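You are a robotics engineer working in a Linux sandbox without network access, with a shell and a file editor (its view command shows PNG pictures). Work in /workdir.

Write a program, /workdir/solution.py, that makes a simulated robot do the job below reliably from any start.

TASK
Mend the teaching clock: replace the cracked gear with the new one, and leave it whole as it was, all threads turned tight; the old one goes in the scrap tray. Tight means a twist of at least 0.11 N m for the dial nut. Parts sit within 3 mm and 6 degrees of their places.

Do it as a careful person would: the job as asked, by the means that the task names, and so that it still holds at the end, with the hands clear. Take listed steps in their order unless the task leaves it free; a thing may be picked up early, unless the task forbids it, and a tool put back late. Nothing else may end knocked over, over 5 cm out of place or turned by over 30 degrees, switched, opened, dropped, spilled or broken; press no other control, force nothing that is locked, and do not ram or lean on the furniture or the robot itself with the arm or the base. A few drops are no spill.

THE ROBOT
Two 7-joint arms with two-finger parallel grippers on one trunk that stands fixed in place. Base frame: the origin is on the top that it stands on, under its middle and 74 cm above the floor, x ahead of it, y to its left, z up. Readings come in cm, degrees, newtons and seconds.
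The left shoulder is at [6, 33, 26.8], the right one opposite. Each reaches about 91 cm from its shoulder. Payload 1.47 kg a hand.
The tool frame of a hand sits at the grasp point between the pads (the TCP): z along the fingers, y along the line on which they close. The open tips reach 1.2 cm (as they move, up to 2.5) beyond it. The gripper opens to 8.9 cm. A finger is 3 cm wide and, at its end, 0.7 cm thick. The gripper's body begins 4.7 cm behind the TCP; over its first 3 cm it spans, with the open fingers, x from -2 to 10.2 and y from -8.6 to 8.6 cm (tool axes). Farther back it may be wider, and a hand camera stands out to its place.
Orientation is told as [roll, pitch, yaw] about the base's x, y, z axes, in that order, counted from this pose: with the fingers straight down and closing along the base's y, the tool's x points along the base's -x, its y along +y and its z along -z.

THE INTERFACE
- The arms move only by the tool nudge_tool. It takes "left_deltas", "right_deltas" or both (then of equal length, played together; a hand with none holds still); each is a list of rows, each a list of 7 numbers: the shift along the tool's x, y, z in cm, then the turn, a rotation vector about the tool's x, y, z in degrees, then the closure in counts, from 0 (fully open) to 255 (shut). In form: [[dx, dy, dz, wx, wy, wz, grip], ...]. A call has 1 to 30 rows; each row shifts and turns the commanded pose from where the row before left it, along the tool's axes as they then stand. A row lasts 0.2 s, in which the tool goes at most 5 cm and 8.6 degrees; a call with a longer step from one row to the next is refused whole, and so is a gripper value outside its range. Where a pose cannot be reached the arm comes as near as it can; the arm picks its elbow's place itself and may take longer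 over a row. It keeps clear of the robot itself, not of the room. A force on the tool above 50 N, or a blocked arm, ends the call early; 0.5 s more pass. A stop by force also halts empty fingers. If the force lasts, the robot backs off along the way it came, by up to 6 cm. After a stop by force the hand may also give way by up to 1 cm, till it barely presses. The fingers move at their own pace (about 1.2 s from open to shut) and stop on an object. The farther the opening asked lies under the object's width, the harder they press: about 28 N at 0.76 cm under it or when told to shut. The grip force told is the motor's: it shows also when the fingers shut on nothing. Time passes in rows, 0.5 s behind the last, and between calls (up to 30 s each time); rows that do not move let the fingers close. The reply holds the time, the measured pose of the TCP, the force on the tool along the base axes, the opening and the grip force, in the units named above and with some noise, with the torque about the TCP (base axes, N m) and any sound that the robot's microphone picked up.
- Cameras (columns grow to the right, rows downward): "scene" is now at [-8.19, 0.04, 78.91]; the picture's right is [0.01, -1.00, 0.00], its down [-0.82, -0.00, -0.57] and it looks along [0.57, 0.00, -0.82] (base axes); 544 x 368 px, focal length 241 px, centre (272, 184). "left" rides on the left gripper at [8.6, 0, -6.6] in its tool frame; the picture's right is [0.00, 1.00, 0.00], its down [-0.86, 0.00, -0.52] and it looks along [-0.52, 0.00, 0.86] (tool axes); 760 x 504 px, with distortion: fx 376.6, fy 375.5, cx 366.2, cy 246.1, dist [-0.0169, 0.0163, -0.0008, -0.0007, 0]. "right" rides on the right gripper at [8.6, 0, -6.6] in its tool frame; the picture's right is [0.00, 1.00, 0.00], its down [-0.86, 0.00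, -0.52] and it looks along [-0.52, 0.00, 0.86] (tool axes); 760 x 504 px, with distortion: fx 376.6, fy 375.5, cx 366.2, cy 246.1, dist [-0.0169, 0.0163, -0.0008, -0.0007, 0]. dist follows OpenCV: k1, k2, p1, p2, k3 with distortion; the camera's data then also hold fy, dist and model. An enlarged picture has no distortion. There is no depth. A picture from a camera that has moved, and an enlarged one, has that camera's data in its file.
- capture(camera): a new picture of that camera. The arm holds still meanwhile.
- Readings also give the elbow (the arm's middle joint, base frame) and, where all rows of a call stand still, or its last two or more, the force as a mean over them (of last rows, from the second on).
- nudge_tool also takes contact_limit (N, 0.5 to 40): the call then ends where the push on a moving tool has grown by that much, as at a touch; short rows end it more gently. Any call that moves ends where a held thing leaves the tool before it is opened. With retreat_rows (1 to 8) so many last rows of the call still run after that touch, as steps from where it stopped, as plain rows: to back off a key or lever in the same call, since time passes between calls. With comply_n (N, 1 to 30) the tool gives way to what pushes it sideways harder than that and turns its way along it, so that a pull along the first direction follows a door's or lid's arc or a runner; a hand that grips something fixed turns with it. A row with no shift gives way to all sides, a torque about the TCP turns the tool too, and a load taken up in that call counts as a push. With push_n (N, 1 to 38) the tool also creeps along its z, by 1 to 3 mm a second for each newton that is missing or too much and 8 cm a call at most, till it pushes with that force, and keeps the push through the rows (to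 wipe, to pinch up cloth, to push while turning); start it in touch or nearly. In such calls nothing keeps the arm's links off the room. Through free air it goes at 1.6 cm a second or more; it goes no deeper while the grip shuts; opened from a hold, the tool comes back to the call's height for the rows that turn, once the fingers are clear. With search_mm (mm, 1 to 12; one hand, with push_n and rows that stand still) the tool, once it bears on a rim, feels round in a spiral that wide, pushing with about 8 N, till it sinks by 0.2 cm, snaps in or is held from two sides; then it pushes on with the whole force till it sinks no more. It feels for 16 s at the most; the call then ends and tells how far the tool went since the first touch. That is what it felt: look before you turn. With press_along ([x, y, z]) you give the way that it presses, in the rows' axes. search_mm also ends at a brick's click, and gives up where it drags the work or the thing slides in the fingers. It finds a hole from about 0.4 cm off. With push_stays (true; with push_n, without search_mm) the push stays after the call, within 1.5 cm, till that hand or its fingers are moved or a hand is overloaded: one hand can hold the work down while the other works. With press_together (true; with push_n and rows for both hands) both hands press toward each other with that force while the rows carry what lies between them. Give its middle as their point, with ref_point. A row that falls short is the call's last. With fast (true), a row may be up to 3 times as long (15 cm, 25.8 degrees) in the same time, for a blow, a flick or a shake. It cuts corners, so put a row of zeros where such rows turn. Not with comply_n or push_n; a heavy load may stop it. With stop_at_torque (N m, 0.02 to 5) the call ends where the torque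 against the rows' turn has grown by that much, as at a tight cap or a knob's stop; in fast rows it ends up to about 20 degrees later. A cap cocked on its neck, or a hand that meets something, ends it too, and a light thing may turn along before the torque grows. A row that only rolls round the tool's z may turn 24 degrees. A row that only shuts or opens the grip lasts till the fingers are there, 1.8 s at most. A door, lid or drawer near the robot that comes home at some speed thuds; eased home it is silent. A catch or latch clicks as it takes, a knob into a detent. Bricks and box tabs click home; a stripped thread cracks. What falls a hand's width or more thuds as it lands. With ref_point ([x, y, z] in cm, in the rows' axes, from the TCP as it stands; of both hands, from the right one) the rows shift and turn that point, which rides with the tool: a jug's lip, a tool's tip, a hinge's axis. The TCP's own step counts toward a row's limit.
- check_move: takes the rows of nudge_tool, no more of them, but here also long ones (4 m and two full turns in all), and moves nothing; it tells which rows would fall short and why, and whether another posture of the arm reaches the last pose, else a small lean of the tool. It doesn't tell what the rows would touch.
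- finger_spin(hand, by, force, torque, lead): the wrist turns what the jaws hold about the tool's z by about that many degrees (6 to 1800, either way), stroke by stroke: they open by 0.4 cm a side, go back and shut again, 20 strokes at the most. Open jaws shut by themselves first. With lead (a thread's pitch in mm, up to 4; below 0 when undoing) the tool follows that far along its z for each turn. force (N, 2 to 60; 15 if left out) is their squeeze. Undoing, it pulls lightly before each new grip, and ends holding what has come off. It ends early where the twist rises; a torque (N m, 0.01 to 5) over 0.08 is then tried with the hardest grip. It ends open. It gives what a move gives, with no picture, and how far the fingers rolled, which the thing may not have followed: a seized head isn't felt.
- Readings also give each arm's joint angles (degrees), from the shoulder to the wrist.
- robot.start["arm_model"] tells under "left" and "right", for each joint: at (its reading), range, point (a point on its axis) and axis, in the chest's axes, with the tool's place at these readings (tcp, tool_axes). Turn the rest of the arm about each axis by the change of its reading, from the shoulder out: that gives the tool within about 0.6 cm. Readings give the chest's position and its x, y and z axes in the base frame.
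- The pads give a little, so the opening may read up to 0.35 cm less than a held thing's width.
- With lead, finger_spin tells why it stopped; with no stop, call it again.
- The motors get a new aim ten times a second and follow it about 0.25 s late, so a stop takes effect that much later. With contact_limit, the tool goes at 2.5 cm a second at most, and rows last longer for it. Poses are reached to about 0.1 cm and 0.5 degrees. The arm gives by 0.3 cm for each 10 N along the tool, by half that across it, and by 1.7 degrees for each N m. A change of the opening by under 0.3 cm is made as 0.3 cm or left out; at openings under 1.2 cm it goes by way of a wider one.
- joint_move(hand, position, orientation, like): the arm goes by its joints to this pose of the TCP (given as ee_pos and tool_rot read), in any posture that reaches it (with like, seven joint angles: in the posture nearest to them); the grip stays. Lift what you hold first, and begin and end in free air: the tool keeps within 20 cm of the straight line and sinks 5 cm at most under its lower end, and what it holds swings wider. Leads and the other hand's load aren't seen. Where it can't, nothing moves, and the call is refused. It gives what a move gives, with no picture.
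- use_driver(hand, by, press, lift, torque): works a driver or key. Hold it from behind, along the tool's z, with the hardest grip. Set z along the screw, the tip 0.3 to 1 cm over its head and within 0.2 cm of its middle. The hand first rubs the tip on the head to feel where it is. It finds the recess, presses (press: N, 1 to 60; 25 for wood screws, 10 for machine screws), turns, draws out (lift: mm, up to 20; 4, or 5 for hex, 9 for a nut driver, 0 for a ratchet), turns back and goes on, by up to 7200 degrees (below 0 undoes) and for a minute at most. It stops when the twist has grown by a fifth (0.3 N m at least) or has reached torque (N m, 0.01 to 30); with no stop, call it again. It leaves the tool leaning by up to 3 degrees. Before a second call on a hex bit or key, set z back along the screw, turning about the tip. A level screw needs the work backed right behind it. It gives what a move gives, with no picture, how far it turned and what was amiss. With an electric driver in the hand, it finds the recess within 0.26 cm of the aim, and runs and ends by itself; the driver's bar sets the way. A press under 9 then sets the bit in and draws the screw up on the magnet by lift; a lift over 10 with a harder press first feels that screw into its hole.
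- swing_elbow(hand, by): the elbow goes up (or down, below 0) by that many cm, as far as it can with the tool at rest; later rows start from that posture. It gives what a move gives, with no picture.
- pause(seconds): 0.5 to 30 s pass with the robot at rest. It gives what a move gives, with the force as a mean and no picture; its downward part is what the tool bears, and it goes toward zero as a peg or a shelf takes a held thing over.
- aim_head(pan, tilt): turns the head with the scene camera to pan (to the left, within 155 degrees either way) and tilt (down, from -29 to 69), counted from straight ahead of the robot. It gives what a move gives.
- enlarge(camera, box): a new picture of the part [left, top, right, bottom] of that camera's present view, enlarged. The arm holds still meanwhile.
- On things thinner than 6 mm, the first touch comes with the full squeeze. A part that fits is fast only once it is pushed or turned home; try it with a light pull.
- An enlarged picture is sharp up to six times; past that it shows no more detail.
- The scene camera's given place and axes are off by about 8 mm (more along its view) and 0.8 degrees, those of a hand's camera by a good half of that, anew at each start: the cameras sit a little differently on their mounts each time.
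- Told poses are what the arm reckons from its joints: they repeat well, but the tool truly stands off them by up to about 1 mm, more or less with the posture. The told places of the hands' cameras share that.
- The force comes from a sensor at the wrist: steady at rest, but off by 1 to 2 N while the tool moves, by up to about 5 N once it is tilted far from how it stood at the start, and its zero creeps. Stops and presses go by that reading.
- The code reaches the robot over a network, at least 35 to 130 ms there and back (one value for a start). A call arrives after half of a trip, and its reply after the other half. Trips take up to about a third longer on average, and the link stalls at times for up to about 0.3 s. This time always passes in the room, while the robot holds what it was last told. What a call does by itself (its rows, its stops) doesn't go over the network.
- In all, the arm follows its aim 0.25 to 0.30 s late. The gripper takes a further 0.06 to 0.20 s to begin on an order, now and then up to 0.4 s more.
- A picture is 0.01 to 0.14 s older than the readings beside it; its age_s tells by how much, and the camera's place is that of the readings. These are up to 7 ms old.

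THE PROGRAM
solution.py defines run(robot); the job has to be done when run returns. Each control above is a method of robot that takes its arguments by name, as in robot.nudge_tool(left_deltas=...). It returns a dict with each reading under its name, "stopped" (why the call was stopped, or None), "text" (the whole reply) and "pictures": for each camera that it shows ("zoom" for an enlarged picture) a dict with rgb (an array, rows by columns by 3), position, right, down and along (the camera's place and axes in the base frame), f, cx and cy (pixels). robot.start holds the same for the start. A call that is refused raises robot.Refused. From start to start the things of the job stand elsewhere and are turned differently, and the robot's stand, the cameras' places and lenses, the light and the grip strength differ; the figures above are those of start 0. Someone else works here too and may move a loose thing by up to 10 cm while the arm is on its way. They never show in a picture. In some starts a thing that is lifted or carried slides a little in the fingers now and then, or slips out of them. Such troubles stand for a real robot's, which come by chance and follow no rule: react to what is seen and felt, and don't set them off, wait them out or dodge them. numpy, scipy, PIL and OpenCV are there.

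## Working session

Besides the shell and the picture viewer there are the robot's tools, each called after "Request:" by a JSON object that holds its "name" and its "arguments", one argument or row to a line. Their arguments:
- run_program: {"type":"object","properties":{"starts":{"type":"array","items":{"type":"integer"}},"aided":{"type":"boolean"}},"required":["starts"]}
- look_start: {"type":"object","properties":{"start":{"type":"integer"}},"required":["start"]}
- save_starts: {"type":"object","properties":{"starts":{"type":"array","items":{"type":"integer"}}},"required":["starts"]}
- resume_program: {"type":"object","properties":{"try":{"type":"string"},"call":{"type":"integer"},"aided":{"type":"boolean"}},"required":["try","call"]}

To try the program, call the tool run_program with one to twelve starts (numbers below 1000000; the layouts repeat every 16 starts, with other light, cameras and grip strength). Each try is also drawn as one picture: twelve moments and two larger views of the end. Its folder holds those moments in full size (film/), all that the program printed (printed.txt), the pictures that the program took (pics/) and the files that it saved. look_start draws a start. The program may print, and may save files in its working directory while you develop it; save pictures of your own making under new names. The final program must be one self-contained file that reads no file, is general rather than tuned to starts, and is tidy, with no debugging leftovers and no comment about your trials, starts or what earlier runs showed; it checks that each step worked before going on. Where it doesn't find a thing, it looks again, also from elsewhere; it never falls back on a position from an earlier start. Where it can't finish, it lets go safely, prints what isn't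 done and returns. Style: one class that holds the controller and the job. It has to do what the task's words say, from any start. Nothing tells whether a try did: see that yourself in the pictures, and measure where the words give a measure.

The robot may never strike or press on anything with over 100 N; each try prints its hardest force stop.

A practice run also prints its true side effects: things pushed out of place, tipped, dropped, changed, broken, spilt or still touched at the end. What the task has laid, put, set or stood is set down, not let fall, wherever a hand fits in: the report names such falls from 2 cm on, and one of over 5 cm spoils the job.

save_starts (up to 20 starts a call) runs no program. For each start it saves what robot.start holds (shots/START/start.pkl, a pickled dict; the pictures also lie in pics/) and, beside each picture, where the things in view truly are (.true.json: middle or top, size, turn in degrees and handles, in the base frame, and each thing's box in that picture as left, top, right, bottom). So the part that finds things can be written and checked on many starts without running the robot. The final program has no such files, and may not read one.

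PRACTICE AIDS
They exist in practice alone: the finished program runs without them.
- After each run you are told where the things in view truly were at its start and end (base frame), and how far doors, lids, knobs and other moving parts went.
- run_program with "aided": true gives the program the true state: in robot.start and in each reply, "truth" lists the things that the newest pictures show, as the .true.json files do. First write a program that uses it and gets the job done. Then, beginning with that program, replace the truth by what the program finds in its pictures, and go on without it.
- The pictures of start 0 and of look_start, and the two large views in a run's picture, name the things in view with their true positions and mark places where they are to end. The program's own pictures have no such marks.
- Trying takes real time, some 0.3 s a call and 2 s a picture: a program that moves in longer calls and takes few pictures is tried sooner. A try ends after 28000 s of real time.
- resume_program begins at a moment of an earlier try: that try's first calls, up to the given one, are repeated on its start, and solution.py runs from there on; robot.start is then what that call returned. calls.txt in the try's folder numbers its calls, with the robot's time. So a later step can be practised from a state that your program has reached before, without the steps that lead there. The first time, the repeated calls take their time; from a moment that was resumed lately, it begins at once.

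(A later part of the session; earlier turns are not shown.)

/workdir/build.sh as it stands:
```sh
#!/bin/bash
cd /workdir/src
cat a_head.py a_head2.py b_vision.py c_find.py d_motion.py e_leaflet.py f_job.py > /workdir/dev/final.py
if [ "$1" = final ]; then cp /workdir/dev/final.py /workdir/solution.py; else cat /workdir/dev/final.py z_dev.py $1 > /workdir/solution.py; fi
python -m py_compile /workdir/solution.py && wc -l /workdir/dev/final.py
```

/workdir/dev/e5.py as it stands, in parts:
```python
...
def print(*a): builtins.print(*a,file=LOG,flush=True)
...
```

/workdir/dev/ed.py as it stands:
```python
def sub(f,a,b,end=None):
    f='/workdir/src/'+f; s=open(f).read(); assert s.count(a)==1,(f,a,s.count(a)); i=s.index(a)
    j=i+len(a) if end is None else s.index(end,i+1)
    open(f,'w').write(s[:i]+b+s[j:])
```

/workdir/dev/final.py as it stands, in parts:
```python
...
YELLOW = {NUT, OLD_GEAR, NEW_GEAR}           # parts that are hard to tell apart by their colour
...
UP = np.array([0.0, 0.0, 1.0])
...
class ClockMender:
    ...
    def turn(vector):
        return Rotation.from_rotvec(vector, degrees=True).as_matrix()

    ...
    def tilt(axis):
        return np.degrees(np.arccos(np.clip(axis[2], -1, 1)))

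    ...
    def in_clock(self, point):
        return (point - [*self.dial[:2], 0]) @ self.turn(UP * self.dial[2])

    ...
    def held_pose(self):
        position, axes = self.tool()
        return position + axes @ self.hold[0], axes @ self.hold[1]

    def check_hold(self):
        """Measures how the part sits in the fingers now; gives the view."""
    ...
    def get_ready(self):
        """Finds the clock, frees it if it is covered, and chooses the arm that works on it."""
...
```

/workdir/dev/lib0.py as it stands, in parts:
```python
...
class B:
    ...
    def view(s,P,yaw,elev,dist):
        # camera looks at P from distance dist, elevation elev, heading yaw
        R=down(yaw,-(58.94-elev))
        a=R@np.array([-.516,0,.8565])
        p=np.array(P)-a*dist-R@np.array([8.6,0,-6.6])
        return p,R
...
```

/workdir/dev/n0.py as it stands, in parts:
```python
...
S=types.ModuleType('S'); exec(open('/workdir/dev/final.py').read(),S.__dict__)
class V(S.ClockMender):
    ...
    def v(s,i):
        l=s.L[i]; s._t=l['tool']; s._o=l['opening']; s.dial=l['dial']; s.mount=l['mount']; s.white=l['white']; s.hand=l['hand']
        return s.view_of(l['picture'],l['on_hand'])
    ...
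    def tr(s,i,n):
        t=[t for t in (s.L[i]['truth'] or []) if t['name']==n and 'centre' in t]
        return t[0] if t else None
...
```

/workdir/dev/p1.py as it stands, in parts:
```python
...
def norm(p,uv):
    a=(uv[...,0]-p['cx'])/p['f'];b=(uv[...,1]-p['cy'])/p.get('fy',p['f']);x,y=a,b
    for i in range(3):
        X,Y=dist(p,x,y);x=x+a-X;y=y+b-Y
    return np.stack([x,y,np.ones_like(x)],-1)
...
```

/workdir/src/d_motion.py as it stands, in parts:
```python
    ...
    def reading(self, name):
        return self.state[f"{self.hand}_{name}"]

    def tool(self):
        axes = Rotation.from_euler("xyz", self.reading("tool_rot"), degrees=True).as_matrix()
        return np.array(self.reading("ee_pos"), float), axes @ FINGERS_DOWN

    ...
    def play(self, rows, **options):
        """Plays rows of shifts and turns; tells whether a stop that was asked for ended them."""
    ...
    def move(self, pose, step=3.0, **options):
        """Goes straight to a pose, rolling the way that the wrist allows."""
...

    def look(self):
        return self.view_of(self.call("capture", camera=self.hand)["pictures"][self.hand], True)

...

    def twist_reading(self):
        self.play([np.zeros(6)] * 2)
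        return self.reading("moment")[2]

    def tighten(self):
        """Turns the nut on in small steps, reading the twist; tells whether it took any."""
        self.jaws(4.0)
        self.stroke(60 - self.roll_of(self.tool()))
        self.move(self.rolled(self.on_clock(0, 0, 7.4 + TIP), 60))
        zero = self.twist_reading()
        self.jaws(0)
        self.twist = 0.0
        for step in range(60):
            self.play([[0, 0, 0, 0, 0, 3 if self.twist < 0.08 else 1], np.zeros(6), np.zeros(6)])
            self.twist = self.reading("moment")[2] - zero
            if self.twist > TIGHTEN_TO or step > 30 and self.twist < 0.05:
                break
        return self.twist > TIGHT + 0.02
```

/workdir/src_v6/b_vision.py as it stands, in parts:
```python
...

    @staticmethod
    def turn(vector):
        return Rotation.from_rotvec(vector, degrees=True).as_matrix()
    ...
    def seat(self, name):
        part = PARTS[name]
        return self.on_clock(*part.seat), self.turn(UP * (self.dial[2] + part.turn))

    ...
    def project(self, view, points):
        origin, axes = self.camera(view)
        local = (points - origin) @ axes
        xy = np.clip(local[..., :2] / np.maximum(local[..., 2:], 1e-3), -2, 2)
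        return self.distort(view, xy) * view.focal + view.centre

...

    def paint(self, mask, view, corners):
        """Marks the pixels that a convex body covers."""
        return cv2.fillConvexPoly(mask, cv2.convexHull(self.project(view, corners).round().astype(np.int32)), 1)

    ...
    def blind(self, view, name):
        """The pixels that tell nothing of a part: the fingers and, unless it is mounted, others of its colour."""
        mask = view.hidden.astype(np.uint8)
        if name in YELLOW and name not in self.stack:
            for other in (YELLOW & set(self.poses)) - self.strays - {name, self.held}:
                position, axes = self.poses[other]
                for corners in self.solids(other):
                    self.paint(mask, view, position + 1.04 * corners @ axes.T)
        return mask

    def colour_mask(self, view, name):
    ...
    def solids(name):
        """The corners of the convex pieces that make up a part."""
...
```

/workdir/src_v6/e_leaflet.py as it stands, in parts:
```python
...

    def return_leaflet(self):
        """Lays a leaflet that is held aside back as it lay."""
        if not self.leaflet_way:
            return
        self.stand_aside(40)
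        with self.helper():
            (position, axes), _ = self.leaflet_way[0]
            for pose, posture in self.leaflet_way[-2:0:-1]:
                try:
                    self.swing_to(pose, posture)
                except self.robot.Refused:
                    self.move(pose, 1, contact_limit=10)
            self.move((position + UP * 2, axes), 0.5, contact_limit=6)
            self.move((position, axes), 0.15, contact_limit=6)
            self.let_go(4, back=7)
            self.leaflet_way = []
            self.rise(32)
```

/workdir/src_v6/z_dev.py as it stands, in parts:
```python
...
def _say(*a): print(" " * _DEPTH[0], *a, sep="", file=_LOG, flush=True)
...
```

```bash
cd /workdir; cat dev/xleaf3.py; awk '/> .*put_on\(dial nut/{p=1} p{print}' runs/036_start113/log.txt | grep -v "follow_dial\|n1  <" | cut -c1-165 | sed 's/ q[lr][-0-9,]*//' | head -90
```

```text
_ref = {}
def _leaf(m, tag):
    st = m.state; r = m.robot.capture(camera="scene")
    t = [t for t in r.get("truth", []) if t["name"] == "leaflet"]
    if not t: _say("LEAF", tag, " unseen"); return
    t = t[0]; p, R = m.tool(); c = np.array(t["centre"])
    if tag == "grip": _ref.update(c=(c - p) @ R, yaw=t["yaw"], R=R)
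    if "c" in _ref:
        dy = m.bearing((R @ _ref["R"].T)[:, 0])
        _say("LEAF ", tag, " ", t["centre"], " ", t["yaw"], " ", t["tilt"], " ", t["foot_top_z"], " in tool ", np.round((c - p) @ R, 1), " dyaw %.0f" % m.wrap(t["yaw"] - _ref["yaw"] - dy), " gf ", m.reading("grip_force"), " M ", m.reading("moment"))
_mv, _sw, _jw = ClockMender.move, ClockMender.swing_to, ClockMender.jaws
def _on(m): return m.hand == "right" and m.grip["right"] == 255
def mv(m, *a, **k):
    r = _mv(m, *a, **k)
    if m.hand == "right" and _ref: _leaf(m, "move")
    return r
def sw(m, *a, **k):
    r = _sw(m, *a, **k)
    if _on(m): _leaf(m, "swing")
    return r
def jw(m, o):
    r = _jw(m, o)
    if m.hand == "right": _leaf(m, "grip" if o == 0 else "jaws")
    return r
ClockMender.move, ClockMender.swing_to, ClockMender.jaws = mv, sw, jw
ClockMender.survey = lambda m: None
def dev_main(robot):
    m = ClockMender(robot)
    try:
        m.get_ready()
    except (Trouble, robot.Refused) as t:
        print("trouble", t)
    m.return_leaflet()
> t=328 #223 put_on(dial nut)
 > t=328 #223 approach(dial nut,<0.00 0.00 7.20|0.0 0.0 0.0>)
  . #225 t=331.6 n6  <-15.06 -6.00 13.20|-179.9 1.0 75.1> roll 152 F[-0.6, 0.5, -0.2] Mz 0.00 op 4.12  
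  . #226 t=335.0 n14 cont=6 <-15.06 -5.95 6.31|-179.8 0.5 74.7> roll 152 F[-0.4, 0.0, 0.1] Mz 0.01 op 4.12  
  = look_for(dial nut,v45,<-15.12 -5.99 0.80|0.1 0.9 74.9>,(0.60,0.60,0.04,2)) (<-15.13 -6.00 0.81|-0.9 0.9 72.9>,0.97)
 = approach grasp(r0 w2.7 (0, 0, 0.25) c0 o4.1 hold[0.  0.  2.8][180.   0.   0.])
 > t=335 #227 close_on(dial nut,grasp(r0 w2.7 (0, 0, 0.25) c0 o4.1 hold[0.  0.  2.8][180.   0.   0.]))
  . #229 t=338.2 n7 cont=5 <-15.17 -5.94 3.46|178.9 1.0 72.8> roll 150 F[-0.3, 0.5, -0.2] Mz -0.01 op 4.12  
 = close_on True
 > t=340 #230 lift()
  . #231 t=341.0 n3 cont=7 <-15.23 -5.93 4.69|178.9 1.0 72.8> roll 150 F[-0.5, 0.4, -0.9] Mz -0.01 op 2.81  
  . #232 t=342.3 n3  <-15.19 -5.88 13.21|178.9 1.0 72.8> roll 150 F[-0.3, 0.2, -0.9] Mz -0.01 op 2.81  
 > t=342 #232 screw_on()
  . #233 t=344.2 n6  <-0.07 -0.04 13.21|-179.9 0.0 86.5> roll 145 F[-0.5, 0.3, -0.5] Mz 0.00 op 2.81  
  > t=344 #233 line_up(arr)
   = check_hold() (v46,True) hold [-0.07  0.04  2.72] [0.6 1.2 0. ] at <-0.03 -0.11 10.49|0.7 -1.2 86.5>
   = check_hold() (v48,False) hold [-0.07  0.04  2.72] [0.6 1.2 0. ] at <0.03 0.01 8.51|-0.3 -0.2 86.0>
  = line_up False
 = screw_on False
 . #240 t=348.6 n5 cont=10 <-0.05 0.09 13.22|179.1 1.0 85.9> roll 145 F[-0.4, 0.1, -0.7] Mz -0.01 op 2.81  
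 > t=349 #240 park()
  = free_place(dial nut,()) <-15.12 -6.00 0.80|0.0 0.0 0.0>
  . #241 t=350.6 n6  <-15.20 -5.94 13.27|179.3 1.1 76.2> roll 153 F[-0.4, 0.6, -0.8] Mz -0.01 op 2.81  
  = check_hold() (v50,True) hold [-0.06  0.02  2.74] [ 0.3 -3.9 -0. ] at <-15.17 -6.07 10.53|-0.4 5.0 76.2>
  > t=351 #243 lower(<-15.12 -6.00 0.80|0.0 0.0 75.9>)
   . #245 t=353.1 n3  <-15.09 -6.19 6.68|179.6 -3.9 75.7> roll 153 F[-0.4, 0.3, -0.6] Mz 0.00 op 2.81  
   . #246 t=355.2 n7 cont=5 <-15.22 -6.11 4.27|179.6 -3.8 76.2> roll 153 F[-0.6, 0.4, -0.7] Mz 0.00 op 2.81  
   . #247 t=357.1 n6 cont=3 <-15.25 -6.12 3.60|179.6 -3.8 76.2> roll 153 F[-0.6, 0.4, -0.7] Mz 0.00 op 2.81  
   . #249 t=359.5 n2  <-15.32 -6.27 6.41|179.6 -3.8 75.6> roll 153 F[-0.6, 0.4, -0.3] Mz 0.00 op 4.12  
   = look_for(dial nut,v52,<-15.18 -6.02 0.80|0.0 0.0 75.9>,(0.60,0.60,0.04,2)) (<-15.14 -5.99 0.81|-1.2 0.5 74.3>,0.96)
  = lower True
> t=360 #250 put_on(dial nut)
 > t=360 #250 approach(dial nut,<0.00 0.00 7.20|0.0 0.0 0.0>)
  . #251 t=361.3 n3  <-15.24 -6.33 13.19|179.6 -3.8 75.6> roll 153 F[-0.7, 0.1, -0.5] Mz 0.00 op 4.12  
  . #253 t=365.7 n14 cont=6 <-15.31 -5.95 6.30|178.9 0.4 74.2> roll 151 F[-0.3, 0.3, -0.1] Mz 0.00 op 4.12  
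  = look_for(dial nut,v53,<-15.14 -5.99 0.81|-1.2 0.5 74.3>,(0.60,0.60,0.04,2)) (<-15.12 -6.02 0.81|-1.8 0.8 73.8>,0.98)
 = approach grasp(r0 w2.7 (0, 0, 0.25) c0 o4.1 hold[0.  0.  2.8][180.   0.   0.])
 > t=366 #254 close_on(dial nut,grasp(r0 w2.7 (0, 0, 0.25) c0 o4.1 hold[0.  0.  2.8][180.   0.   0.]))
  . #255 t=367.9 n7 cont=5 <-15.22 -5.96 3.72|178.3 0.9 73.7> roll 151 F[-0.3, -0.1, -0.1] Mz 0.00 op 4.12  
 = close_on True
 > t=369 #256 lift()
  . #257 t=370.7 n4 cont=7 <-15.12 -5.96 4.86|178.3 0.9 73.7> roll 151 F[-0.8, 0.2, -0.8] Mz -0.01 op 2.81  
  . #258 t=372.0 n3  <-15.12 -5.93 13.26|178.3 0.9 73.7> roll 151 F[-0.4, 0.3, -0.6] Mz 0.00 op 2.81  
 > t=372 #258 screw_on()
  . #259 t=373.9 n6  <-0.01 0.01 13.13|-179.9 0.3 86.4> roll 145 F[-0.5, 0.1, -0.7] Mz -0.01 op 2.81  
  > t=374 #259 line_up(arr)
   = check_hold() (v54,True) hold [0.04 0.01 2.83] [0.4 1.5 0. ] at <-0.01 0.03 10.30|0.5 -1.2 86.4>
   = check_hold() (v56,False) hold [0.04 0.01 2.83] [0.4 1.5 0. ] at <0.02 -0.02 8.61|0.0 -0.2 85.9>
  = line_up False
 = screw_on False
 . #266 t=378.2 n5 cont=10 <-0.09 0.01 13.19|179.6 1.4 85.9> roll 145 F[-0.3, 0.3, -0.6] Mz -0.01 op 2.81  
 > t=378 #266 park()
  = free_place(dial nut,()) <-15.13 -5.99 0.80|0.0 0.0 0.0>
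  . #267 t=380.2 n6  <-15.18 -6.00 13.17|179.5 1.5 75.9> roll 153 F[0.2, 0.0, -0.6] Mz 0.00 op 2.81  
  = check_hold() (v58,True) hold [-0.11 -0.01  2.97] [ 1.  -4.5 -0.1] at <-15.21 -6.18 10.21|0.5 6.0 76.0>
  > t=380 #269 lower(<-15.13 -5.99 0.80|0.0 0.0 75.9>)
   . #271 t=382.8 n3  <-15.19 -6.06 6.92|179.0 -4.7 76.0> roll 153 F[-0.6, 0.0, -0.7] Mz 0.00 op 2.81  
   . #272 t=384.9 n7 cont=5 <-15.20 -6.19 4.48|178.9 -4.2 75.4> roll 153 F[-0.5, -0.1, -0.7] Mz 0.00 op 2.81  
   . #273 t=387.1 n7 cont=3 <-15.28 -6.08 3.81|179.0 -4.7 75.9> roll 153 F[-0.6, 0.2, 0.3] Mz 0.00 op 2.81 STOP the force on the tool cha
   . #275 t=389.5 n2  <-15.33 -6.33 6.63|179.0 -4.7 75.9> roll 153 F[-0.5, -0.1, -0.3] Mz -0.01 op 4.12  
   = look_for(dial nut,v60,<-15.21 -5.96 0.80|0.0 0.0 75.9>,(0.60,0.60,0.04,2)) (<-15.14 -5.91 0.81|-1.3 0.5 73.0>,0.96)
  = lower True
> t=390 #276 put_on(dial nut)
 > t=390 #276 approach(dial nut,<0.00 0.00 7.20|0.0 0.0 0.0>)
  . #277 t=391.3 n3  <-15.31 -6.25 13.16|179.0 -4.7 75.9> roll 153 F[-0.5, 0.2, -0.2] Mz -0.01 op 4.12  
  . #279 t=395.7 n14 cont=6 <-15.24 -5.85 6.51|178.6 0.6 72.8> roll 150 F[-0.4, 0.0, 0.2] Mz 0.00 op 4.12  
  = look_for(dial nut,v61,<-15.14 -5.91 0.81|-1.3 0.5 73.0>,(0.60,0.60,0.04,2)) (<-15.13 -5.89 0.82|-1.9 1.0 71.8>,0.97)
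 = approach grasp(r0 w2.7 (0, 0, 0.25) c0 o4.1 hold[0.  0.  2.8][180.   0.   0.])
 > t=396 #280 close_on(dial nut,grasp(r0 w2.7 (0, 0, 0.25) c0 o4.1 hold[0.  0.  2.8][180.   0.   0.]))
  . #282 t=398.6 n6 cont=5 <-15.17 -5.75 3.66|178.0 1.1 71.8> roll 149 F[-0.6, 0.1, -0.3] Mz -0.01 op 4.12  
 = close_on True
 > t=400 #283 lift()
  . #284 t=401.4 n3 cont=7 <-15.20 -5.79 4.86|178.0 1.1 71.9> roll 149 F[-0.5, 0.2, -0.7] Mz -0.01 op 2.81  
  . #285 t=402.7 n3  <-15.16 -5.76 13.22|178.0 1.0 71.8> roll 149 F[-0.4, 0.2, -0.5] Mz -0.01 op 2.81  
 > t=403 #285 screw_on()
  . #286 t=404.6 n6  <-0.08 0.00 13.12|180.0 0.0 86.1> roll 145 F[-0.3, -0.3, -0.6] Mz 0.00 op 2.81  
  > t=405 #286 line_up(arr)
   = check_hold() (v62,True) hold [-0.31  0.06  2.99] [1.1 3.5 0. ] at <-0.04 -0.31 10.13|1.1 -3.5 86.0>
   = check_hold() (v64,True) hold [-0.24 -0.05  2.97] [1.6 3.  0. ] at <0.00 0.03 8.68|0.3 0.8 86.3>
  = line_up True
  . #298 t=414.2 n10 cont=4 <-0.06 0.30 10.85|178.2 2.9 86.2> roll 145 F[1.0, 0.7, -2.3] Mz -0.02 op 2.60 STOP the force on the tool chang
  . #300 t=420.2 n13 stop=0.07 <-0.14 0.12 10.81|-176.7 -0.4 -151.7> roll -93 F[1.3, -0.7, 0.1] Mz -0.01 op 2.60 STOP the torque grew by the a
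  > t=420 #300 tighten()
   . #302 t=423.6 n7  <-0.07 0.09 10.79|176.5 -1.0 1.1> roll 60 F[-0.3, 0.6, -0.1] Mz 0.00 op 4.04  
   . #304 t=425.6 n2  <-0.07 0.03 10.02|180.0 -0.2 1.0> roll 60 F[-0.5, 0.2, -0.1] Mz -0.01 op 4.04  
   . #306 t=428.3 n3  <-0.07 0.05 10.02|-179.9 -0.2 -1.8> roll 57 F[-0.5, 0.4, -0.3] Mz 0.02 op 2.76  
   . #307 t=429.6 n3  <-0.07 0.05 10.02|-179.9 -0.2 -4.6> roll 54 F[-0.7, 0.5, -0.2] Mz 0.01 op 2.76  
   . #308 t=430.9 n3  <-0.07 0.06 10.02|-179.9 -0.2 -7.9> roll 51 F[-0.7, 0.1, -0.3] Mz 0.02 op 2.76  
   . #309 t=432.2 n3  <-0.07 0.06 10.02|-179.9 -0.2 -10.9> roll 48 F[-0.7, 0.1, 0.0] Mz 0.01 op 2.76  
   . #310 t=433.5 n3  <-0.07 0.06 10.01|-179.9 -0.2 -13.6> roll 45 F[-0.5, -0.1, 0.1] Mz 0.01 op 2.76  
```

```bash
cd /workdir/dev; export OMP_NUM_THREADS=1; cat > n59.py <<'E'
from n0 import *
m=V('036_start113'); ims=[]
for i in (46,48,49,65):
    l=m.L[i]; v=m.v(i); m.held=l['held']; m.stack=[S.NEW_GEAR,S.HOUR,S.MINUTE]; m.poses={n:m.seat(n) for n in m.stack}
    im=v.rgb.astype(np.uint8).copy(); b=m.blind(v,S.NUT)
    im[(cv2.dilate(b,np.ones((3,3)))-b)>0]=(255,0,255)
    c=m.colour_mask(v,S.NUT).astype(np.uint8); im[(cv2.dilate(c,np.ones((3,3)))-c)>0]=(0,255,0)
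    ims.append(cv2.resize(im,(640,424)))
cv2.imwrite('/workdir/pics/c.png',np.vstack([np.hstack(ims[:2]),np.hstack(ims[2:])])[...,::-1])
E
python n59.py; diff <(sed -n '/def colour_mask/,/return/p' ../src_v5/b_vision.py) <(sed -n '/def colour_mask/,/return/p' ../src/b_vision.py); grep -n "blind\|unsure" ../src_v5/b_vision.py
```

```text
2c2
<         part, hsv = PARTS[name], self.hsv(view)
---
>         part, (hue, saturation, value) = PARTS[name], np.moveaxis(self.hsv(view), -1, 0)
4,7c4,10
<         mask = ((hsv[..., 0] - low) % 360 < high - low) & (hsv[..., 1] > part.saturation)
<         if name == NUT and self.held != NUT and NUT not in self.stack:      # its wall mirrors the grey board
<             mask |= (abs(hsv[..., 0] - 46) < 7) & (hsv[..., 1] > 0.27) & (hsv[..., 2] < 0.5 * self.white.mean() / 255)
<         return mask & ~view.hidden
---
>         mask = ((hue - low) % 360 < high - low) & (saturation > part.saturation)
>         if name == NUT and NUT not in (*self.stack, self.held):      # its wall mirrors the grey board or the white face
>             rim = self.ring(self.dial, FACE_RADIUS, np.arange(0, 360, 15), FACE_Z)
>             on_face = (abs(hue - 44) < 9) & (self.paint(np.zeros(mask.shape, np.uint8), view, rim) > 0)
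>             on_board = (abs(hue - 46) < 7) & (value < 0.5 * self.white.mean() / 255)
>             mask |= (saturation > 0.27) & (on_face | on_board)
>         return mask & (self.blind(view, name) == 0)
303:        unsure = cv2.dilate(view.hidden.astype(np.uint8), np.ones((margin, margin))) > 0
304:        rows, columns = np.nonzero((mask[:, 1:] != mask[:, :-1]) & ~unsure[:, 1:])
306:        rows, columns = np.nonzero((mask[1:] != mask[:-1]) & ~unsure[1:])
314:        keep = near & ~unsure[rows, columns]
```

View /workdir/pics/c.png

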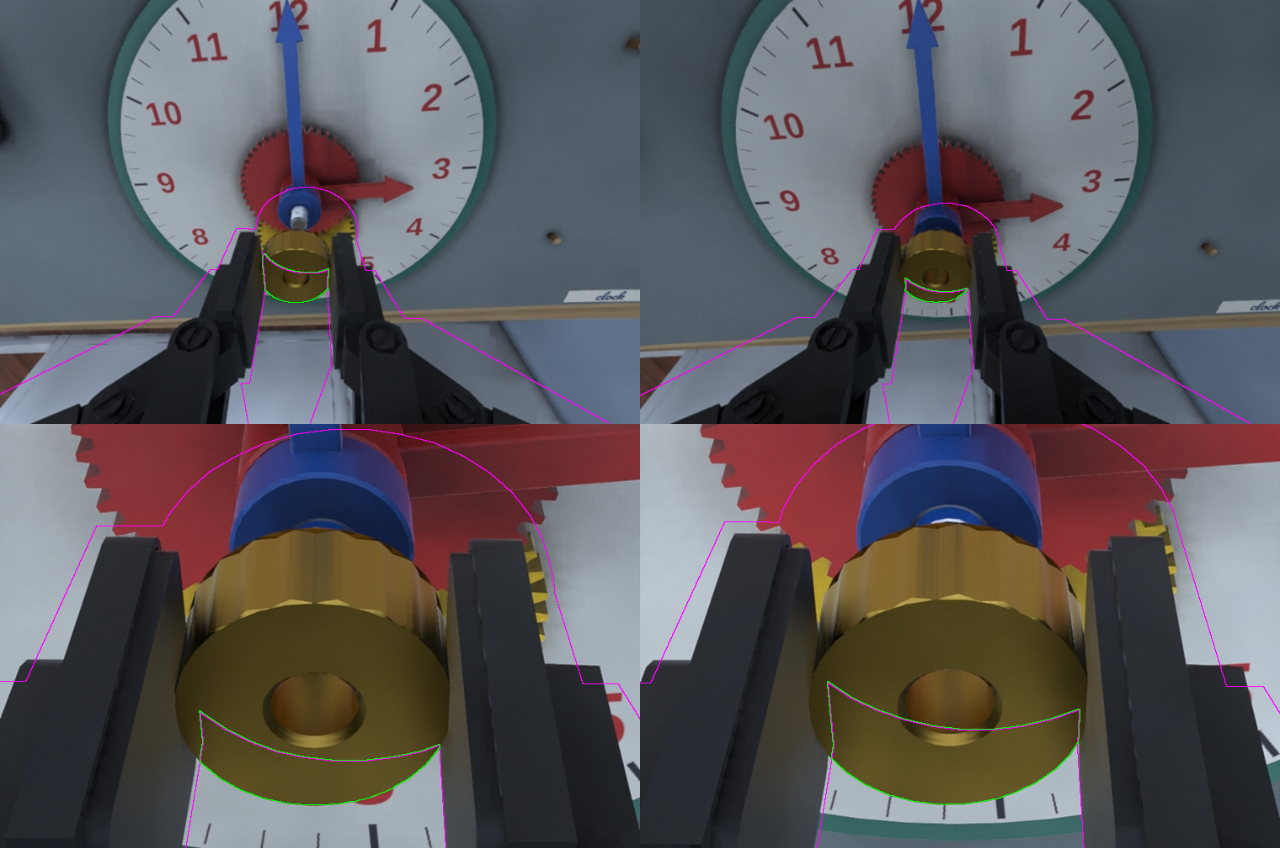

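```bash
cd /workdir/src; export OMP_NUM_THREADS=1 PYTHONPATH=$PYTHONPATH:../dev; grep -l "holds.pkl" ../dev/*.py; cat ../dev/n55.py 2>/dev/null | head -30; python - <<'E'
from ed import sub
sub('b_vision.py','''    def paint(self, mask, view, corners):''','''    def paint(self, mask, view, corners, value=1):
        """Marks the pixels that a convex body covers."""
        return cv2.fillConvexPoly(mask, cv2.convexHull(self.project(view, corners).round().astype(np.int32)), value)

''','    @staticmethod\n    def finger_tip')
sub('b_vision.py','''        mask = view.hidden.astype(np.uint8)
        if name in YELLOW''','''        mask, bodies = np.zeros(view.hidden.shape, np.uint8), []
        if name in YELLOW and name not in self.stack:
            for other in sorted(set(self.poses) - self.strays - {name, self.held}):
                (position, axes), size = self.poses[other], 1.04 if other in YELLOW else [0.88, 0.88, 1]
                bodies += [(position + size * corners @ axes.T, other) for corners in self.solids(other)]
        for corners, other in sorted(bodies, key=lambda body: body[0][:, 2].max()):
            self.paint(mask, view, corners, int(other in YELLOW))
        return mask | view.hidden

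''','    def colour_mask')
E
cd ..; ./build.sh; cd dev; sed -i 's/m.stack=\[S.NEW_GEAR/m.stack=[S.NEW_GEAR/' n59.py; python n59.py
```

```text
../dev/n55.py
../dev/n56.py
# collect check_hold cases
from n0 import *
import glob,os
cases=[]
for d in sorted(glob.glob('/workdir/runs/0[23]*_start*')):
    r=os.path.basename(d)
    if not os.path.exists(d+'/log.pkl') or int(r[:3])<21: continue
    try: L=load(r)
    except Exception as e: continue
    for i,l in enumerate(L[:-2]):
        if l['held'] and l['picture'].get('dist') is not None and L[i+1]['picture'].get('dist') is None and L[i+1]['held']==l['held'] and l['truth']:
            t=[t for t in l['truth'] if t['name']==l['held'] and 'centre' in t]
            if not t: continue
            first=not(i>1 and L[i-1]['held']==l['held'])
            others={x['name']:x for x in l['truth'] if 'centre' in x}
            cases.append(dict(run=r,i=i,first=first,L=L[i:i+2],t=t[0],others=others))
print(len(cases),sum(c['first'] for c in cases))
keep=[c for c in cases if c['first']]
pickle.dump(keep,open('/tmp/holds.pkl','wb'))
1757 /workdir/dev/final.py
```

View /workdir/pics/c.png

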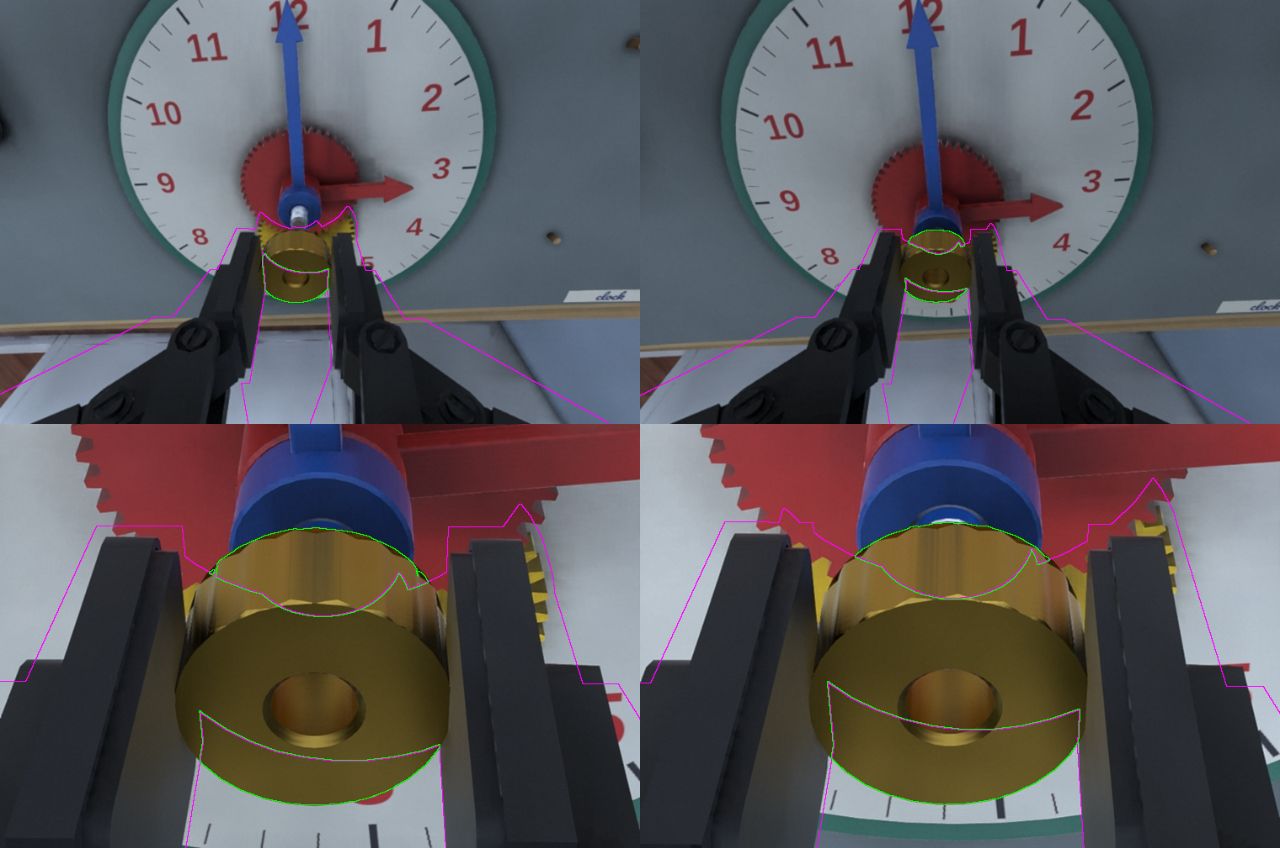

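```bash
cd /workdir/dev; export OMP_NUM_THREADS=1; cat > n60.py <<'E'
from n0 import *
import os,multiprocessing as mp
class W(V):
    def look(s): return s.v(s.i)
    def look_closely(s,*a): return s.v(s.i+1)
def one(run):
    m=W(run); L=m.L; out=[]
    for i,l in enumerate(L[:-2]):
        if l['held']==S.NUT and l['picture'].get('dist') is not None and L[i+1]['picture'].get('dist') is None and L[i+1]['held']==S.NUT and l['truth']:
            t=m.tr(i,S.NUT); m.dial=l['dial']; p,R=l['tool']
            if not t or np.hypot(*m.in_clock(p)[:2])>3: continue
            true=(np.array(t['centre'])-p)@R; row=dict(run=run,i=i,low=p[2]<12.3,tt=t['tilt'])
            for tag in ('blind','plain'):
                m.i=i; m.held=S.NUT; m.hold=l['hold']; m.stack=[S.NEW_GEAR,S.HOUR,S.MINUTE]; m.poses={n:m.seat(n) for n in m.stack} if tag=='blind' else {}
                _,ok=m.check_hold(); row[tag]=(ok,m.hold[0]+m.hold[1]@[0,0,.585]-true,m.tilt(m.held_pose()[1][:,2])-t['tilt'])
            out.append(row)
    return out
runs=sorted(os.path.basename(os.path.dirname(p)) for r in ('021','031','035','036') for p in glob.glob(f'/workdir/runs/{r}_start*/log.pkl'))
with mp.Pool(2) as P: rows=sum(P.map(one,runs),[])
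for low in (False,True):
    for tag in ('blind','plain'):
        q=[r[tag] for r in rows if r['low']==low]; e=np.array([x[1] for x in q])
        print('low' if low else 'high',tag,len(q),'ok',sum(x[0] for x in q),e.mean(0).round(2),e.std(0).round(2),abs(e).max(0).round(2),'tilt',np.mean([abs(x[2]) for x in q]).round(1),np.max([abs(x[2]) for x in q]).round(1))
for r in rows:
    if any(not r[t][0] or abs(r[t][1][:2]).max()>.17 or abs(r[t][2])>3.5 for t in ('blind','plain')): print(r['run'],r['i'],'low' if r['low'] else 'high',*[(r[t][0],r[t][1].round(2),round(r[t][2])) for t in ('blind','plain')])
E
time python n60.py
```

```text
high blind 49 ok 49 [ 0.02  0.02 -0.01] [0.09 0.07 0.07] [0.21 0.21 0.19] tilt 1.2 5.7
high plain 49 ok 49 [ 0.06  0.02 -0.02] [0.1  0.07 0.08] [0.48 0.23 0.27] tilt 2.5 12.7
low blind 54 ok 54 [0.01 0.01 0.  ] [0.06 0.06 0.05] [0.14 0.23 0.13] tilt 1.7 3.5
low plain 54 ok 54 [-0.02  0.01  0.03] [0.06 0.06 0.05] [0.15 0.23 0.16] tilt 1.9 4.1
021_start67 69 high (np.True_, array([ 0.01, -0.05, -0.04]), 2) (np.True_, array([-0.04, -0.04,  0.11]), 12)
021_start67 71 low (np.True_, array([-0.03,  0.04,  0.06]), -4) (np.True_, array([-0.06,  0.03,  0.09]), -4)
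021_start72 75 high (np.True_, array([ 0.15, -0.05, -0.  ]), 0) (np.True_, array([ 0.12, -0.05,  0.07]), 4)
021_start78 59 high (np.True_, array([-0.16, -0.03, -0.02]), 1) (np.True_, array([ 0.14,  0.03, -0.11]), 13)
031_start89 50 high (np.True_, array([ 0.04,  0.  , -0.12]), 0) (np.True_, array([ 0.13,  0.05, -0.1 ]), 8)
031_start91 52 high (np.True_, array([ 0.09,  0.08, -0.01]), 1) (np.True_, array([ 0.19,  0.11, -0.08]), 3)
035_start105 61 high (np.True_, array([-0.03,  0.21,  0.01]), 1) (np.True_, array([ 0.12,  0.23, -0.09]), 3)
035_start105 63 low (np.True_, array([0.  , 0.23, 0.01]), -2) (np.True_, array([-0.02,  0.23,  0.03]), -2)
035_start107 53 high (np.True_, array([ 0.05,  0.01, -0.05]), 2) (np.True_, array([ 0.12,  0.04, -0.07]), 4)
035_start93 46 high (np.True_, array([-0.16,  0.14,  0.11]), 6) (np.True_, array([-0.05,  0.11,  0.03]), 1)
035_start94 66 high (np.True_, array([ 0.01,  0.01, -0.07]), -1) (np.True_, array([ 0.33, -0.03, -0.21]), 5)
035_start95 58 high (np.True_, array([ 0.07,  0.01, -0.06]), 0) (np.True_, array([ 0.48, -0.02, -0.27]), 7)
035_start96 44 high (np.True_, array([ 0.18,  0.01, -0.11]), 0) (np.True_, array([ 0.17,  0.01, -0.1 ]), 0)
035_start97 46 high (np.True_, array([-0.12,  0.06,  0.17]), 1) (np.True_, array([0.03, 0.06, 0.14]), 4)
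036_start110 47 high (np.True_, array([-0.  , -0.04, -0.04]), 2) (np.True_, array([ 0.02, -0.05,  0.01]), 8)
036_start113 48 low (np.True_, array([ 0.1 , -0.01, -0.  ]), 1) (np.True_, array([ 0.01, -0.02,  0.11]), 4)
036_start113 62 high (np.True_, array([-0.21,  0.09,  0.19]), 2) (np.True_, array([ 0.09,  0.12, -0.01]), 0)
036_start94 58 high (np.True_, array([-0.02,  0.09, -0.11]), 0) (np.True_, array([ 0.  ,  0.07, -0.04]), 7)
real	0m11.390s
user	0m16.822s
sys	0m3.546s
```

```bash
cd /workdir/src; export OMP_NUM_THREADS=1 PYTHONPATH=$PYTHONPATH:../dev; python - <<'E'
from ed import sub
sub('e_leaflet.py','''    def return_leaflet(self):''','''    def lay_leaflet(self, position, axes):
        """Lowers the leaflet; if its far end comes down early it has sagged in the grip, and is turned back up."""
        raising = axes[:, 1] * np.sign(axes[2, 0])
        self.move((position + UP * 6, axes), 0.5, contact_limit=6)
        hanging = self.moment()
        for height in np.arange(5.5, 1.4, -0.5):
            self.move((position + UP * height, axes))
            if np.linalg.norm(self.moment() - hanging) > 0.15:
                axes = self.turn(raising * 1.5) @ axes
        self.move((position, axes), 0.15, contact_limit=6)

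    def return_leaflet(self):''')
sub('e_leaflet.py','''            (position, axes), _ = self.leaflet_way[0]
''','')
sub('e_leaflet.py','''            self.move((position + UP * 2, axes), 0.5, contact_limit=6)
            self.move((position, axes), 0.15, contact_limit=6)
''','''            self.lay_leaflet(*self.leaflet_way[0][0])
''')
sub('d_motion.py','''    def twist_reading(self):
        self.play([np.zeros(6)] * 2)
        return self.reading("moment")[2]

''','')
sub('d_motion.py','zero = self.twist_reading()','zero = self.moment()[2]')
sub('d_motion.py','''    def look(self):''','''    def moment(self):
        """The torque on the tool at rest."""
        self.play([np.zeros(6)] * 2)
        return np.array(self.reading("moment"))

    def look(self):''')
E
cat > ../dev/xleaf4.py <<'E'
_ref = {}
def _leaf(m, tag):
    r = m.robot.capture(camera="scene")
    t = [t for t in r.get("truth", []) if t["name"] == "leaflet"]
    _say("LEAF ", tag, " ", *([t[0]["centre"], " ", t[0]["yaw"], " ", t[0]["tilt"], " ", t[0]["foot_top_z"]] if t else ["unseen"]))
_lay, _mom, _jw = ClockMender.lay_leaflet, ClockMender.moment, ClockMender.jaws
def lay(m, position, axes):
    sag = [0, 5, 8][int(abs(m.robot.start["pictures"]["scene"]["position"][0]) * 1000) % 3] if SAG is None else SAG
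    _say("SAG ", sag); print("sag", sag)
    a = m.turn(-axes[:, 1] * np.sign(axes[2, 0]) * sag) @ axes
    m.move((position + UP * 12, a), 1)
    _lay(m, position, a); _leaf(m, "laid")
    _say("LEFT ", np.round(Rotation.from_matrix(axes.T @ m.tool()[1]).as_rotvec(degrees=True), 1), np.round(m.tool()[0] - position, 2))
def mom(m):
    r = _mom(m); _say("MOM ", np.round(m.tool()[0][2], 1), " ", r); return r
def jw(m, o):
    r = _jw(m, o)
    if m.hand == "right": _leaf(m, "grip" if o == 0 else "jaws")
    return r
SAG = None
ClockMender.lay_leaflet, ClockMender.moment, ClockMender.jaws = lay, mom, jw
ClockMender.survey = lambda m: None
def dev_main(robot):
    m = ClockMender(robot)
    try:
        m.get_ready()
    except (Trouble, robot.Refused) as t:
        print("trouble", t)
    m.return_leaflet()
E
cd ..; ./build.sh /workdir/dev/xleaf4.py
```

```text
1767 /workdir/dev/final.py
```

Request:
{"name": "run_program", "arguments": {
  "starts": [121,105,89,73,57,123,107,91],
  "aided": true
}}

```text
start 121: the program ran to its end; ended at 113 s after 59 calls; force stops 0; side effects: none; picture: runs/037_start121/film.png
truly, at the start (base frame, cm): teaching clock dial middle [54.3, 2.6, 4.5], turned 46.0 degrees; hour hand middle [55.8, 2.5, 4.9], turned -6.0 degrees; minute hand middle [57.5, 5.1, 6.3], turned 38.0 degrees; dial nut middle [54.3, 2.6, 7.8], turned 46.0 degrees; cracked gear middle [57.3, -0.3, 3.9], turned 46.0 degrees; scrap tray top [31.8, -9.0, 1.2], turned 46.0 degrees; scrap tray middle [31.8, -9.0, 1.9], turned 46.0 degrees; clock lesson board middle [54.3, 2.6, 0.9], turned 46.0 degrees
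truly, at the end (base frame, cm): teaching clock dial middle [54.3, 2.6, 4.5], turned 46.0 degrees; hour hand middle [55.8, 2.5, 4.9], turned -6.0 degrees; minute hand middle [57.5, 5.1, 6.3], turned 38.0 degrees; dial nut middle [54.3, 2.6, 7.8], turned 46.0 degrees; cracked gear middle [57.3, -0.3, 3.9], turned 46.0 degrees; scrap tray top [31.8, -9.0, 1.2], turned 46.0 degrees; leaflet middle [76.9, 11.0, 9.1], turned -173.0 degrees; clock lesson board middle [54.3, 2.6, 0.9], turned 46.0 degrees; scrap tray middle [31.8, -9.0, 1.9], turned 46.0 degrees
sag 8

start 105: the program ran to its end; ended at 108 s after 59 calls; force stops 0; side effects: none; picture: runs/037_start105/film.png
truly, at the start (base frame, cm): teaching clock dial middle [54.3, 2.6, 4.5], turned 46.0 degrees; hour hand middle [55.8, 2.5, 4.9], turned -6.0 degrees; minute hand middle [57.5, 5.1, 6.3], turned 38.0 degrees; dial nut middle [54.3, 2.6, 7.8], turned 46.0 degrees; cracked gear middle [57.3, -0.3, 3.9], turned 46.0 degrees; scrap tray top [31.8, -9.0, 1.2], turned 46.0 degrees; scrap tray middle [31.8, -9.0, 1.9], turned 46.0 degrees; clock lesson board middle [54.3, 2.6, 0.9], turned 46.0 degrees; leaflet middle [76.4, 14.5, 10.1], turned -174.0 degrees
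truly, at the end (base frame, cm): teaching clock dial middle [54.3, 2.6, 4.5], turned 46.0 degrees; hour hand middle [55.8, 2.5, 4.9], turned -6.0 degrees; minute hand middle [57.5, 5.1, 6.3], turned 38.0 degrees; dial nut middle [54.3, 2.6, 7.8], turned 46.0 degrees; cracked gear middle [57.3, -0.3, 3.9], turned 46.0 degrees; scrap tray top [31.8, -9.0, 1.2], turned 46.0 degrees; leaflet middle [76.5, 13.8, 10.1], turned -174.0 degrees; clock lesson board middle [54.3, 2.6, 0.9], turned 46.0 degrees; scrap tray middle [31.8, -9.0, 1.9], turned 46.0 degrees
sag 5

start 89: the program ran to its end; ended at 112 s after 59 calls; force stops 0; side effects: none; picture: runs/037_start89/film.png
truly, at the start (base frame, cm): teaching clock dial middle [54.3, 2.6, 4.5], turned 46.0 degrees; hour hand middle [55.8, 2.5, 4.9], turned -6.0 degrees; minute hand middle [57.5, 5.1, 6.3], turned 38.0 degrees; dial nut middle [54.3, 2.6, 7.8], turned 46.0 degrees; cracked gear middle [57.3, -0.3, 3.9], turned 46.0 degrees; scrap tray top [31.8, -9.0, 1.2], turned 46.0 degrees; scrap tray middle [31.8, -9.0, 1.9], turned 46.0 degrees; clock lesson board middle [54.3, 2.6, 0.9], turned 46.0 degrees; leaflet middle [76.4, 14.5, 10.1], turned -174.0 degrees
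truly, at the end (base frame, cm): teaching clock dial middle [54.3, 2.6, 4.5], turned 46.0 degrees; hour hand middle [55.8, 2.5, 4.9], turned -6.0 degrees; minute hand middle [57.5, 5.1, 6.3], turned 38.0 degrees; dial nut middle [54.3, 2.6, 7.8], turned 46.0 degrees; cracked gear middle [57.3, -0.3, 3.9], turned 46.0 degrees; scrap tray top [31.8, -9.0, 1.2], turned 46.0 degrees; leaflet middle [76.2, 13.7, 10.1], turned -176.0 degrees; clock lesson board middle [54.3, 2.6, 0.9], turned 46.0 degrees; scrap tray middle [31.8, -9.0, 1.9], turned 46.0 degrees
sag 8

start 73: the program ran to its end; ended at 113 s after 59 calls; force stops 0; side effects: none; picture: runs/037_start73/film.png
truly, at the start (base frame, cm): teaching clock dial middle [54.3, 2.6, 4.5], turned 46.0 degrees; new gear middle [72.2, 11.0, 1.9], turned 46.0 degrees; hour hand middle [55.8, 2.5, 4.9], turned -6.0 degrees; minute hand middle [57.5, 5.1, 6.3], turned 38.0 degrees; dial nut middle [54.3, 2.6, 7.8], turned 46.0 degrees; cracked gear middle [57.3, -0.3, 3.9], turned 46.0 degrees; scrap tray top [31.8, -9.0, 1.2], turned 46.0 degrees; scrap tray middle [31.8, -9.0, 1.9], turned 46.0 degrees; clock lesson board middle [54.3, 2.6, 0.9], turned 46.0 degrees; leaflet middle [76.4, 14.5, 10.1], turned -174.0 degrees
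truly, at the end (base frame, cm): teaching clock dial middle [54.3, 2.6, 4.5], turned 46.0 degrees; hour hand middle [55.8, 2.5, 4.9], turned -6.0 degrees; minute hand middle [57.5, 5.1, 6.3], turned 38.0 degrees; dial nut middle [54.3, 2.6, 7.8], turned 46.0 degrees; cracked gear middle [57.3, -0.3, 3.9], turned 46.0 degrees; scrap tray top [31.8, -9.0, 1.2], turned 46.0 degrees; leaflet middle [76.0, 14.5, 10.1], turned -174.0 degrees; clock lesson board middle [54.3, 2.6, 0.9], turned 46.0 degrees; scrap tray middle [31.8, -9.0, 1.9], turned 46.0 degrees
sag 0

start 57: the program ran to its end; ended at 112 s after 59 calls; force stops 0; side effects: none; picture: runs/037_start57/film.png
truly, at the start (base frame, cm): teaching clock dial middle [54.3, 2.6, 4.5], turned 46.0 degrees; hour hand middle [55.8, 2.5, 4.9], turned -6.0 degrees; minute hand middle [57.5, 5.1, 6.3], turned 38.0 degrees; dial nut middle [54.3, 2.6, 7.8], turned 46.0 degrees; cracked gear middle [57.3, -0.3, 3.9], turned 46.0 degrees; scrap tray top [31.8, -9.0, 1.2], turned 46.0 degrees; scrap tray middle [31.8, -9.0, 1.9], turned 46.0 degrees; clock lesson board middle [54.3, 2.6, 0.9], turned 46.0 degrees
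truly, at the end (base frame, cm): teaching clock dial middle [54.3, 2.6, 4.5], turned 46.0 degrees; hour hand middle [55.8, 2.5, 4.9], turned -6.0 degrees; minute hand middle [57.5, 5.1, 6.3], turned 38.0 degrees; dial nut middle [54.3, 2.6, 7.8], turned 46.0 degrees; cracked gear middle [57.3, -0.3, 3.9], turned 46.0 degrees; scrap tray top [31.8, -9.0, 1.2], turned 46.0 degrees; leaflet middle [76.4, 13.5, 10.1], turned -176.0 degrees; clock lesson board middle [54.3, 2.6, 0.9], turned 46.0 degrees; scrap tray middle [31.8, -9.0, 1.9], turned 46.0 degrees
sag 5

start 123: the program ran to its end; ended at 123 s after 72 calls; force stops 0; side effects: none; picture: runs/037_start123/film.png
truly, at the start (base frame, cm): teaching clock dial middle [46.0, -5.5, 4.5], turned 40.0 degrees; scrap tray top [22.4, -14.8, 1.2], turned 40.0 degrees; leaflet middle [43.8, -10.8, 10.0], turned 45.0 degrees; scrap tray middle [22.4, -14.8, 1.9], turned 40.0 degrees; clock lesson board middle [45.9, -5.5, 0.9], turned 40.0 degrees
truly, at the end (base frame, cm): teaching clock dial middle [46.0, -5.5, 4.5], turned 40.0 degrees; new gear middle [64.6, 1.2, 1.9], turned 41.0 degrees; hour hand middle [47.1, -4.7, 4.9], turned 35.0 degrees; minute hand middle [44.4, -1.8, 6.3], turned 113.0 degrees; dial nut middle [46.0, -5.5, 7.8], turned 40.0 degrees; cracked gear middle [48.7, -8.8, 3.9], turned 40.0 degrees; scrap tray top [22.4, -14.8, 1.2], turned 40.0 degrees; leaflet middle [42.0, -10.0, 9.5], turned 50.0 degrees; scrap tray middle [22.4, -14.8, 1.9], turned 40.0 degrees; clock lesson board middle [45.9, -5.5, 0.9], turned 40.0 degrees
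sag 8

start 107: the program ran to its end; ended at 130 s after 72 calls; force stops 0; side effects: none; picture: runs/037_start107/film.png
truly, at the start (base frame, cm): teaching clock dial middle [46.0, -5.5, 4.5], turned 40.0 degrees; scrap tray top [22.4, -14.8, 1.2], turned 40.0 degrees; leaflet middle [43.8, -10.8, 10.0], turned 45.0 degrees; scrap tray middle [22.4, -14.8, 1.9], turned 40.0 degrees; clock lesson board middle [45.9, -5.5, 0.9], turned 40.0 degrees
truly, at the end (base frame, cm): teaching clock dial middle [46.0, -5.5, 4.5], turned 40.0 degrees; new gear middle [64.6, 1.2, 1.9], turned 41.0 degrees; hour hand middle [47.1, -4.7, 4.9], turned 36.0 degrees; minute hand middle [44.4, -1.8, 6.3], turned 113.0 degrees; dial nut middle [46.0, -5.5, 7.8], turned 40.0 degrees; cracked gear middle [48.7, -8.8, 3.9], turned 40.0 degrees; scrap tray top [22.4, -14.8, 1.2], turned 40.0 degrees; leaflet middle [42.4, -10.5, 9.6], turned 50.0 degrees; scrap tray middle [22.4, -14.8, 1.9], turned 40.0 degrees
sag 8

start 91: the program ran to its end; ended at 134 s after 72 calls; force stops 0; side effects: none; picture: runs/037_start91/film.png
truly, at the start (base frame, cm): teaching clock dial middle [46.0, -5.5, 4.5], turned 40.0 degrees; scrap tray top [22.4, -14.8, 1.2], turned 40.0 degrees; leaflet middle [43.8, -10.8, 10.0], turned 45.0 degrees; clock lesson board middle [45.9, -5.5, 0.9], turned 40.0 degrees; scrap tray middle [22.4, -14.8, 1.9], turned 40.0 degrees
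truly, at the end (base frame, cm): teaching clock dial middle [46.0, -5.5, 4.5], turned 40.0 degrees; new gear middle [64.6, 1.1, 1.9], turned 40.0 degrees; hour hand middle [47.2, -4.7, 4.9], turned 34.0 degrees; minute hand middle [44.5, -1.8, 6.3], turned 112.0 degrees; dial nut middle [46.0, -5.5, 7.8], turned 40.0 degrees; cracked gear middle [48.7, -8.8, 3.9], turned 40.0 degrees; scrap tray top [22.4, -14.8, 1.2], turned 40.0 degrees; leaflet middle [41.9, -9.8, 9.5], turned 50.0 degrees; scrap tray middle [22.4, -14.8, 1.9], turned 40.0 degrees; clock lesson board middle [45.9, -5.5, 0.9], turned 40.0 degrees
sag 8
```

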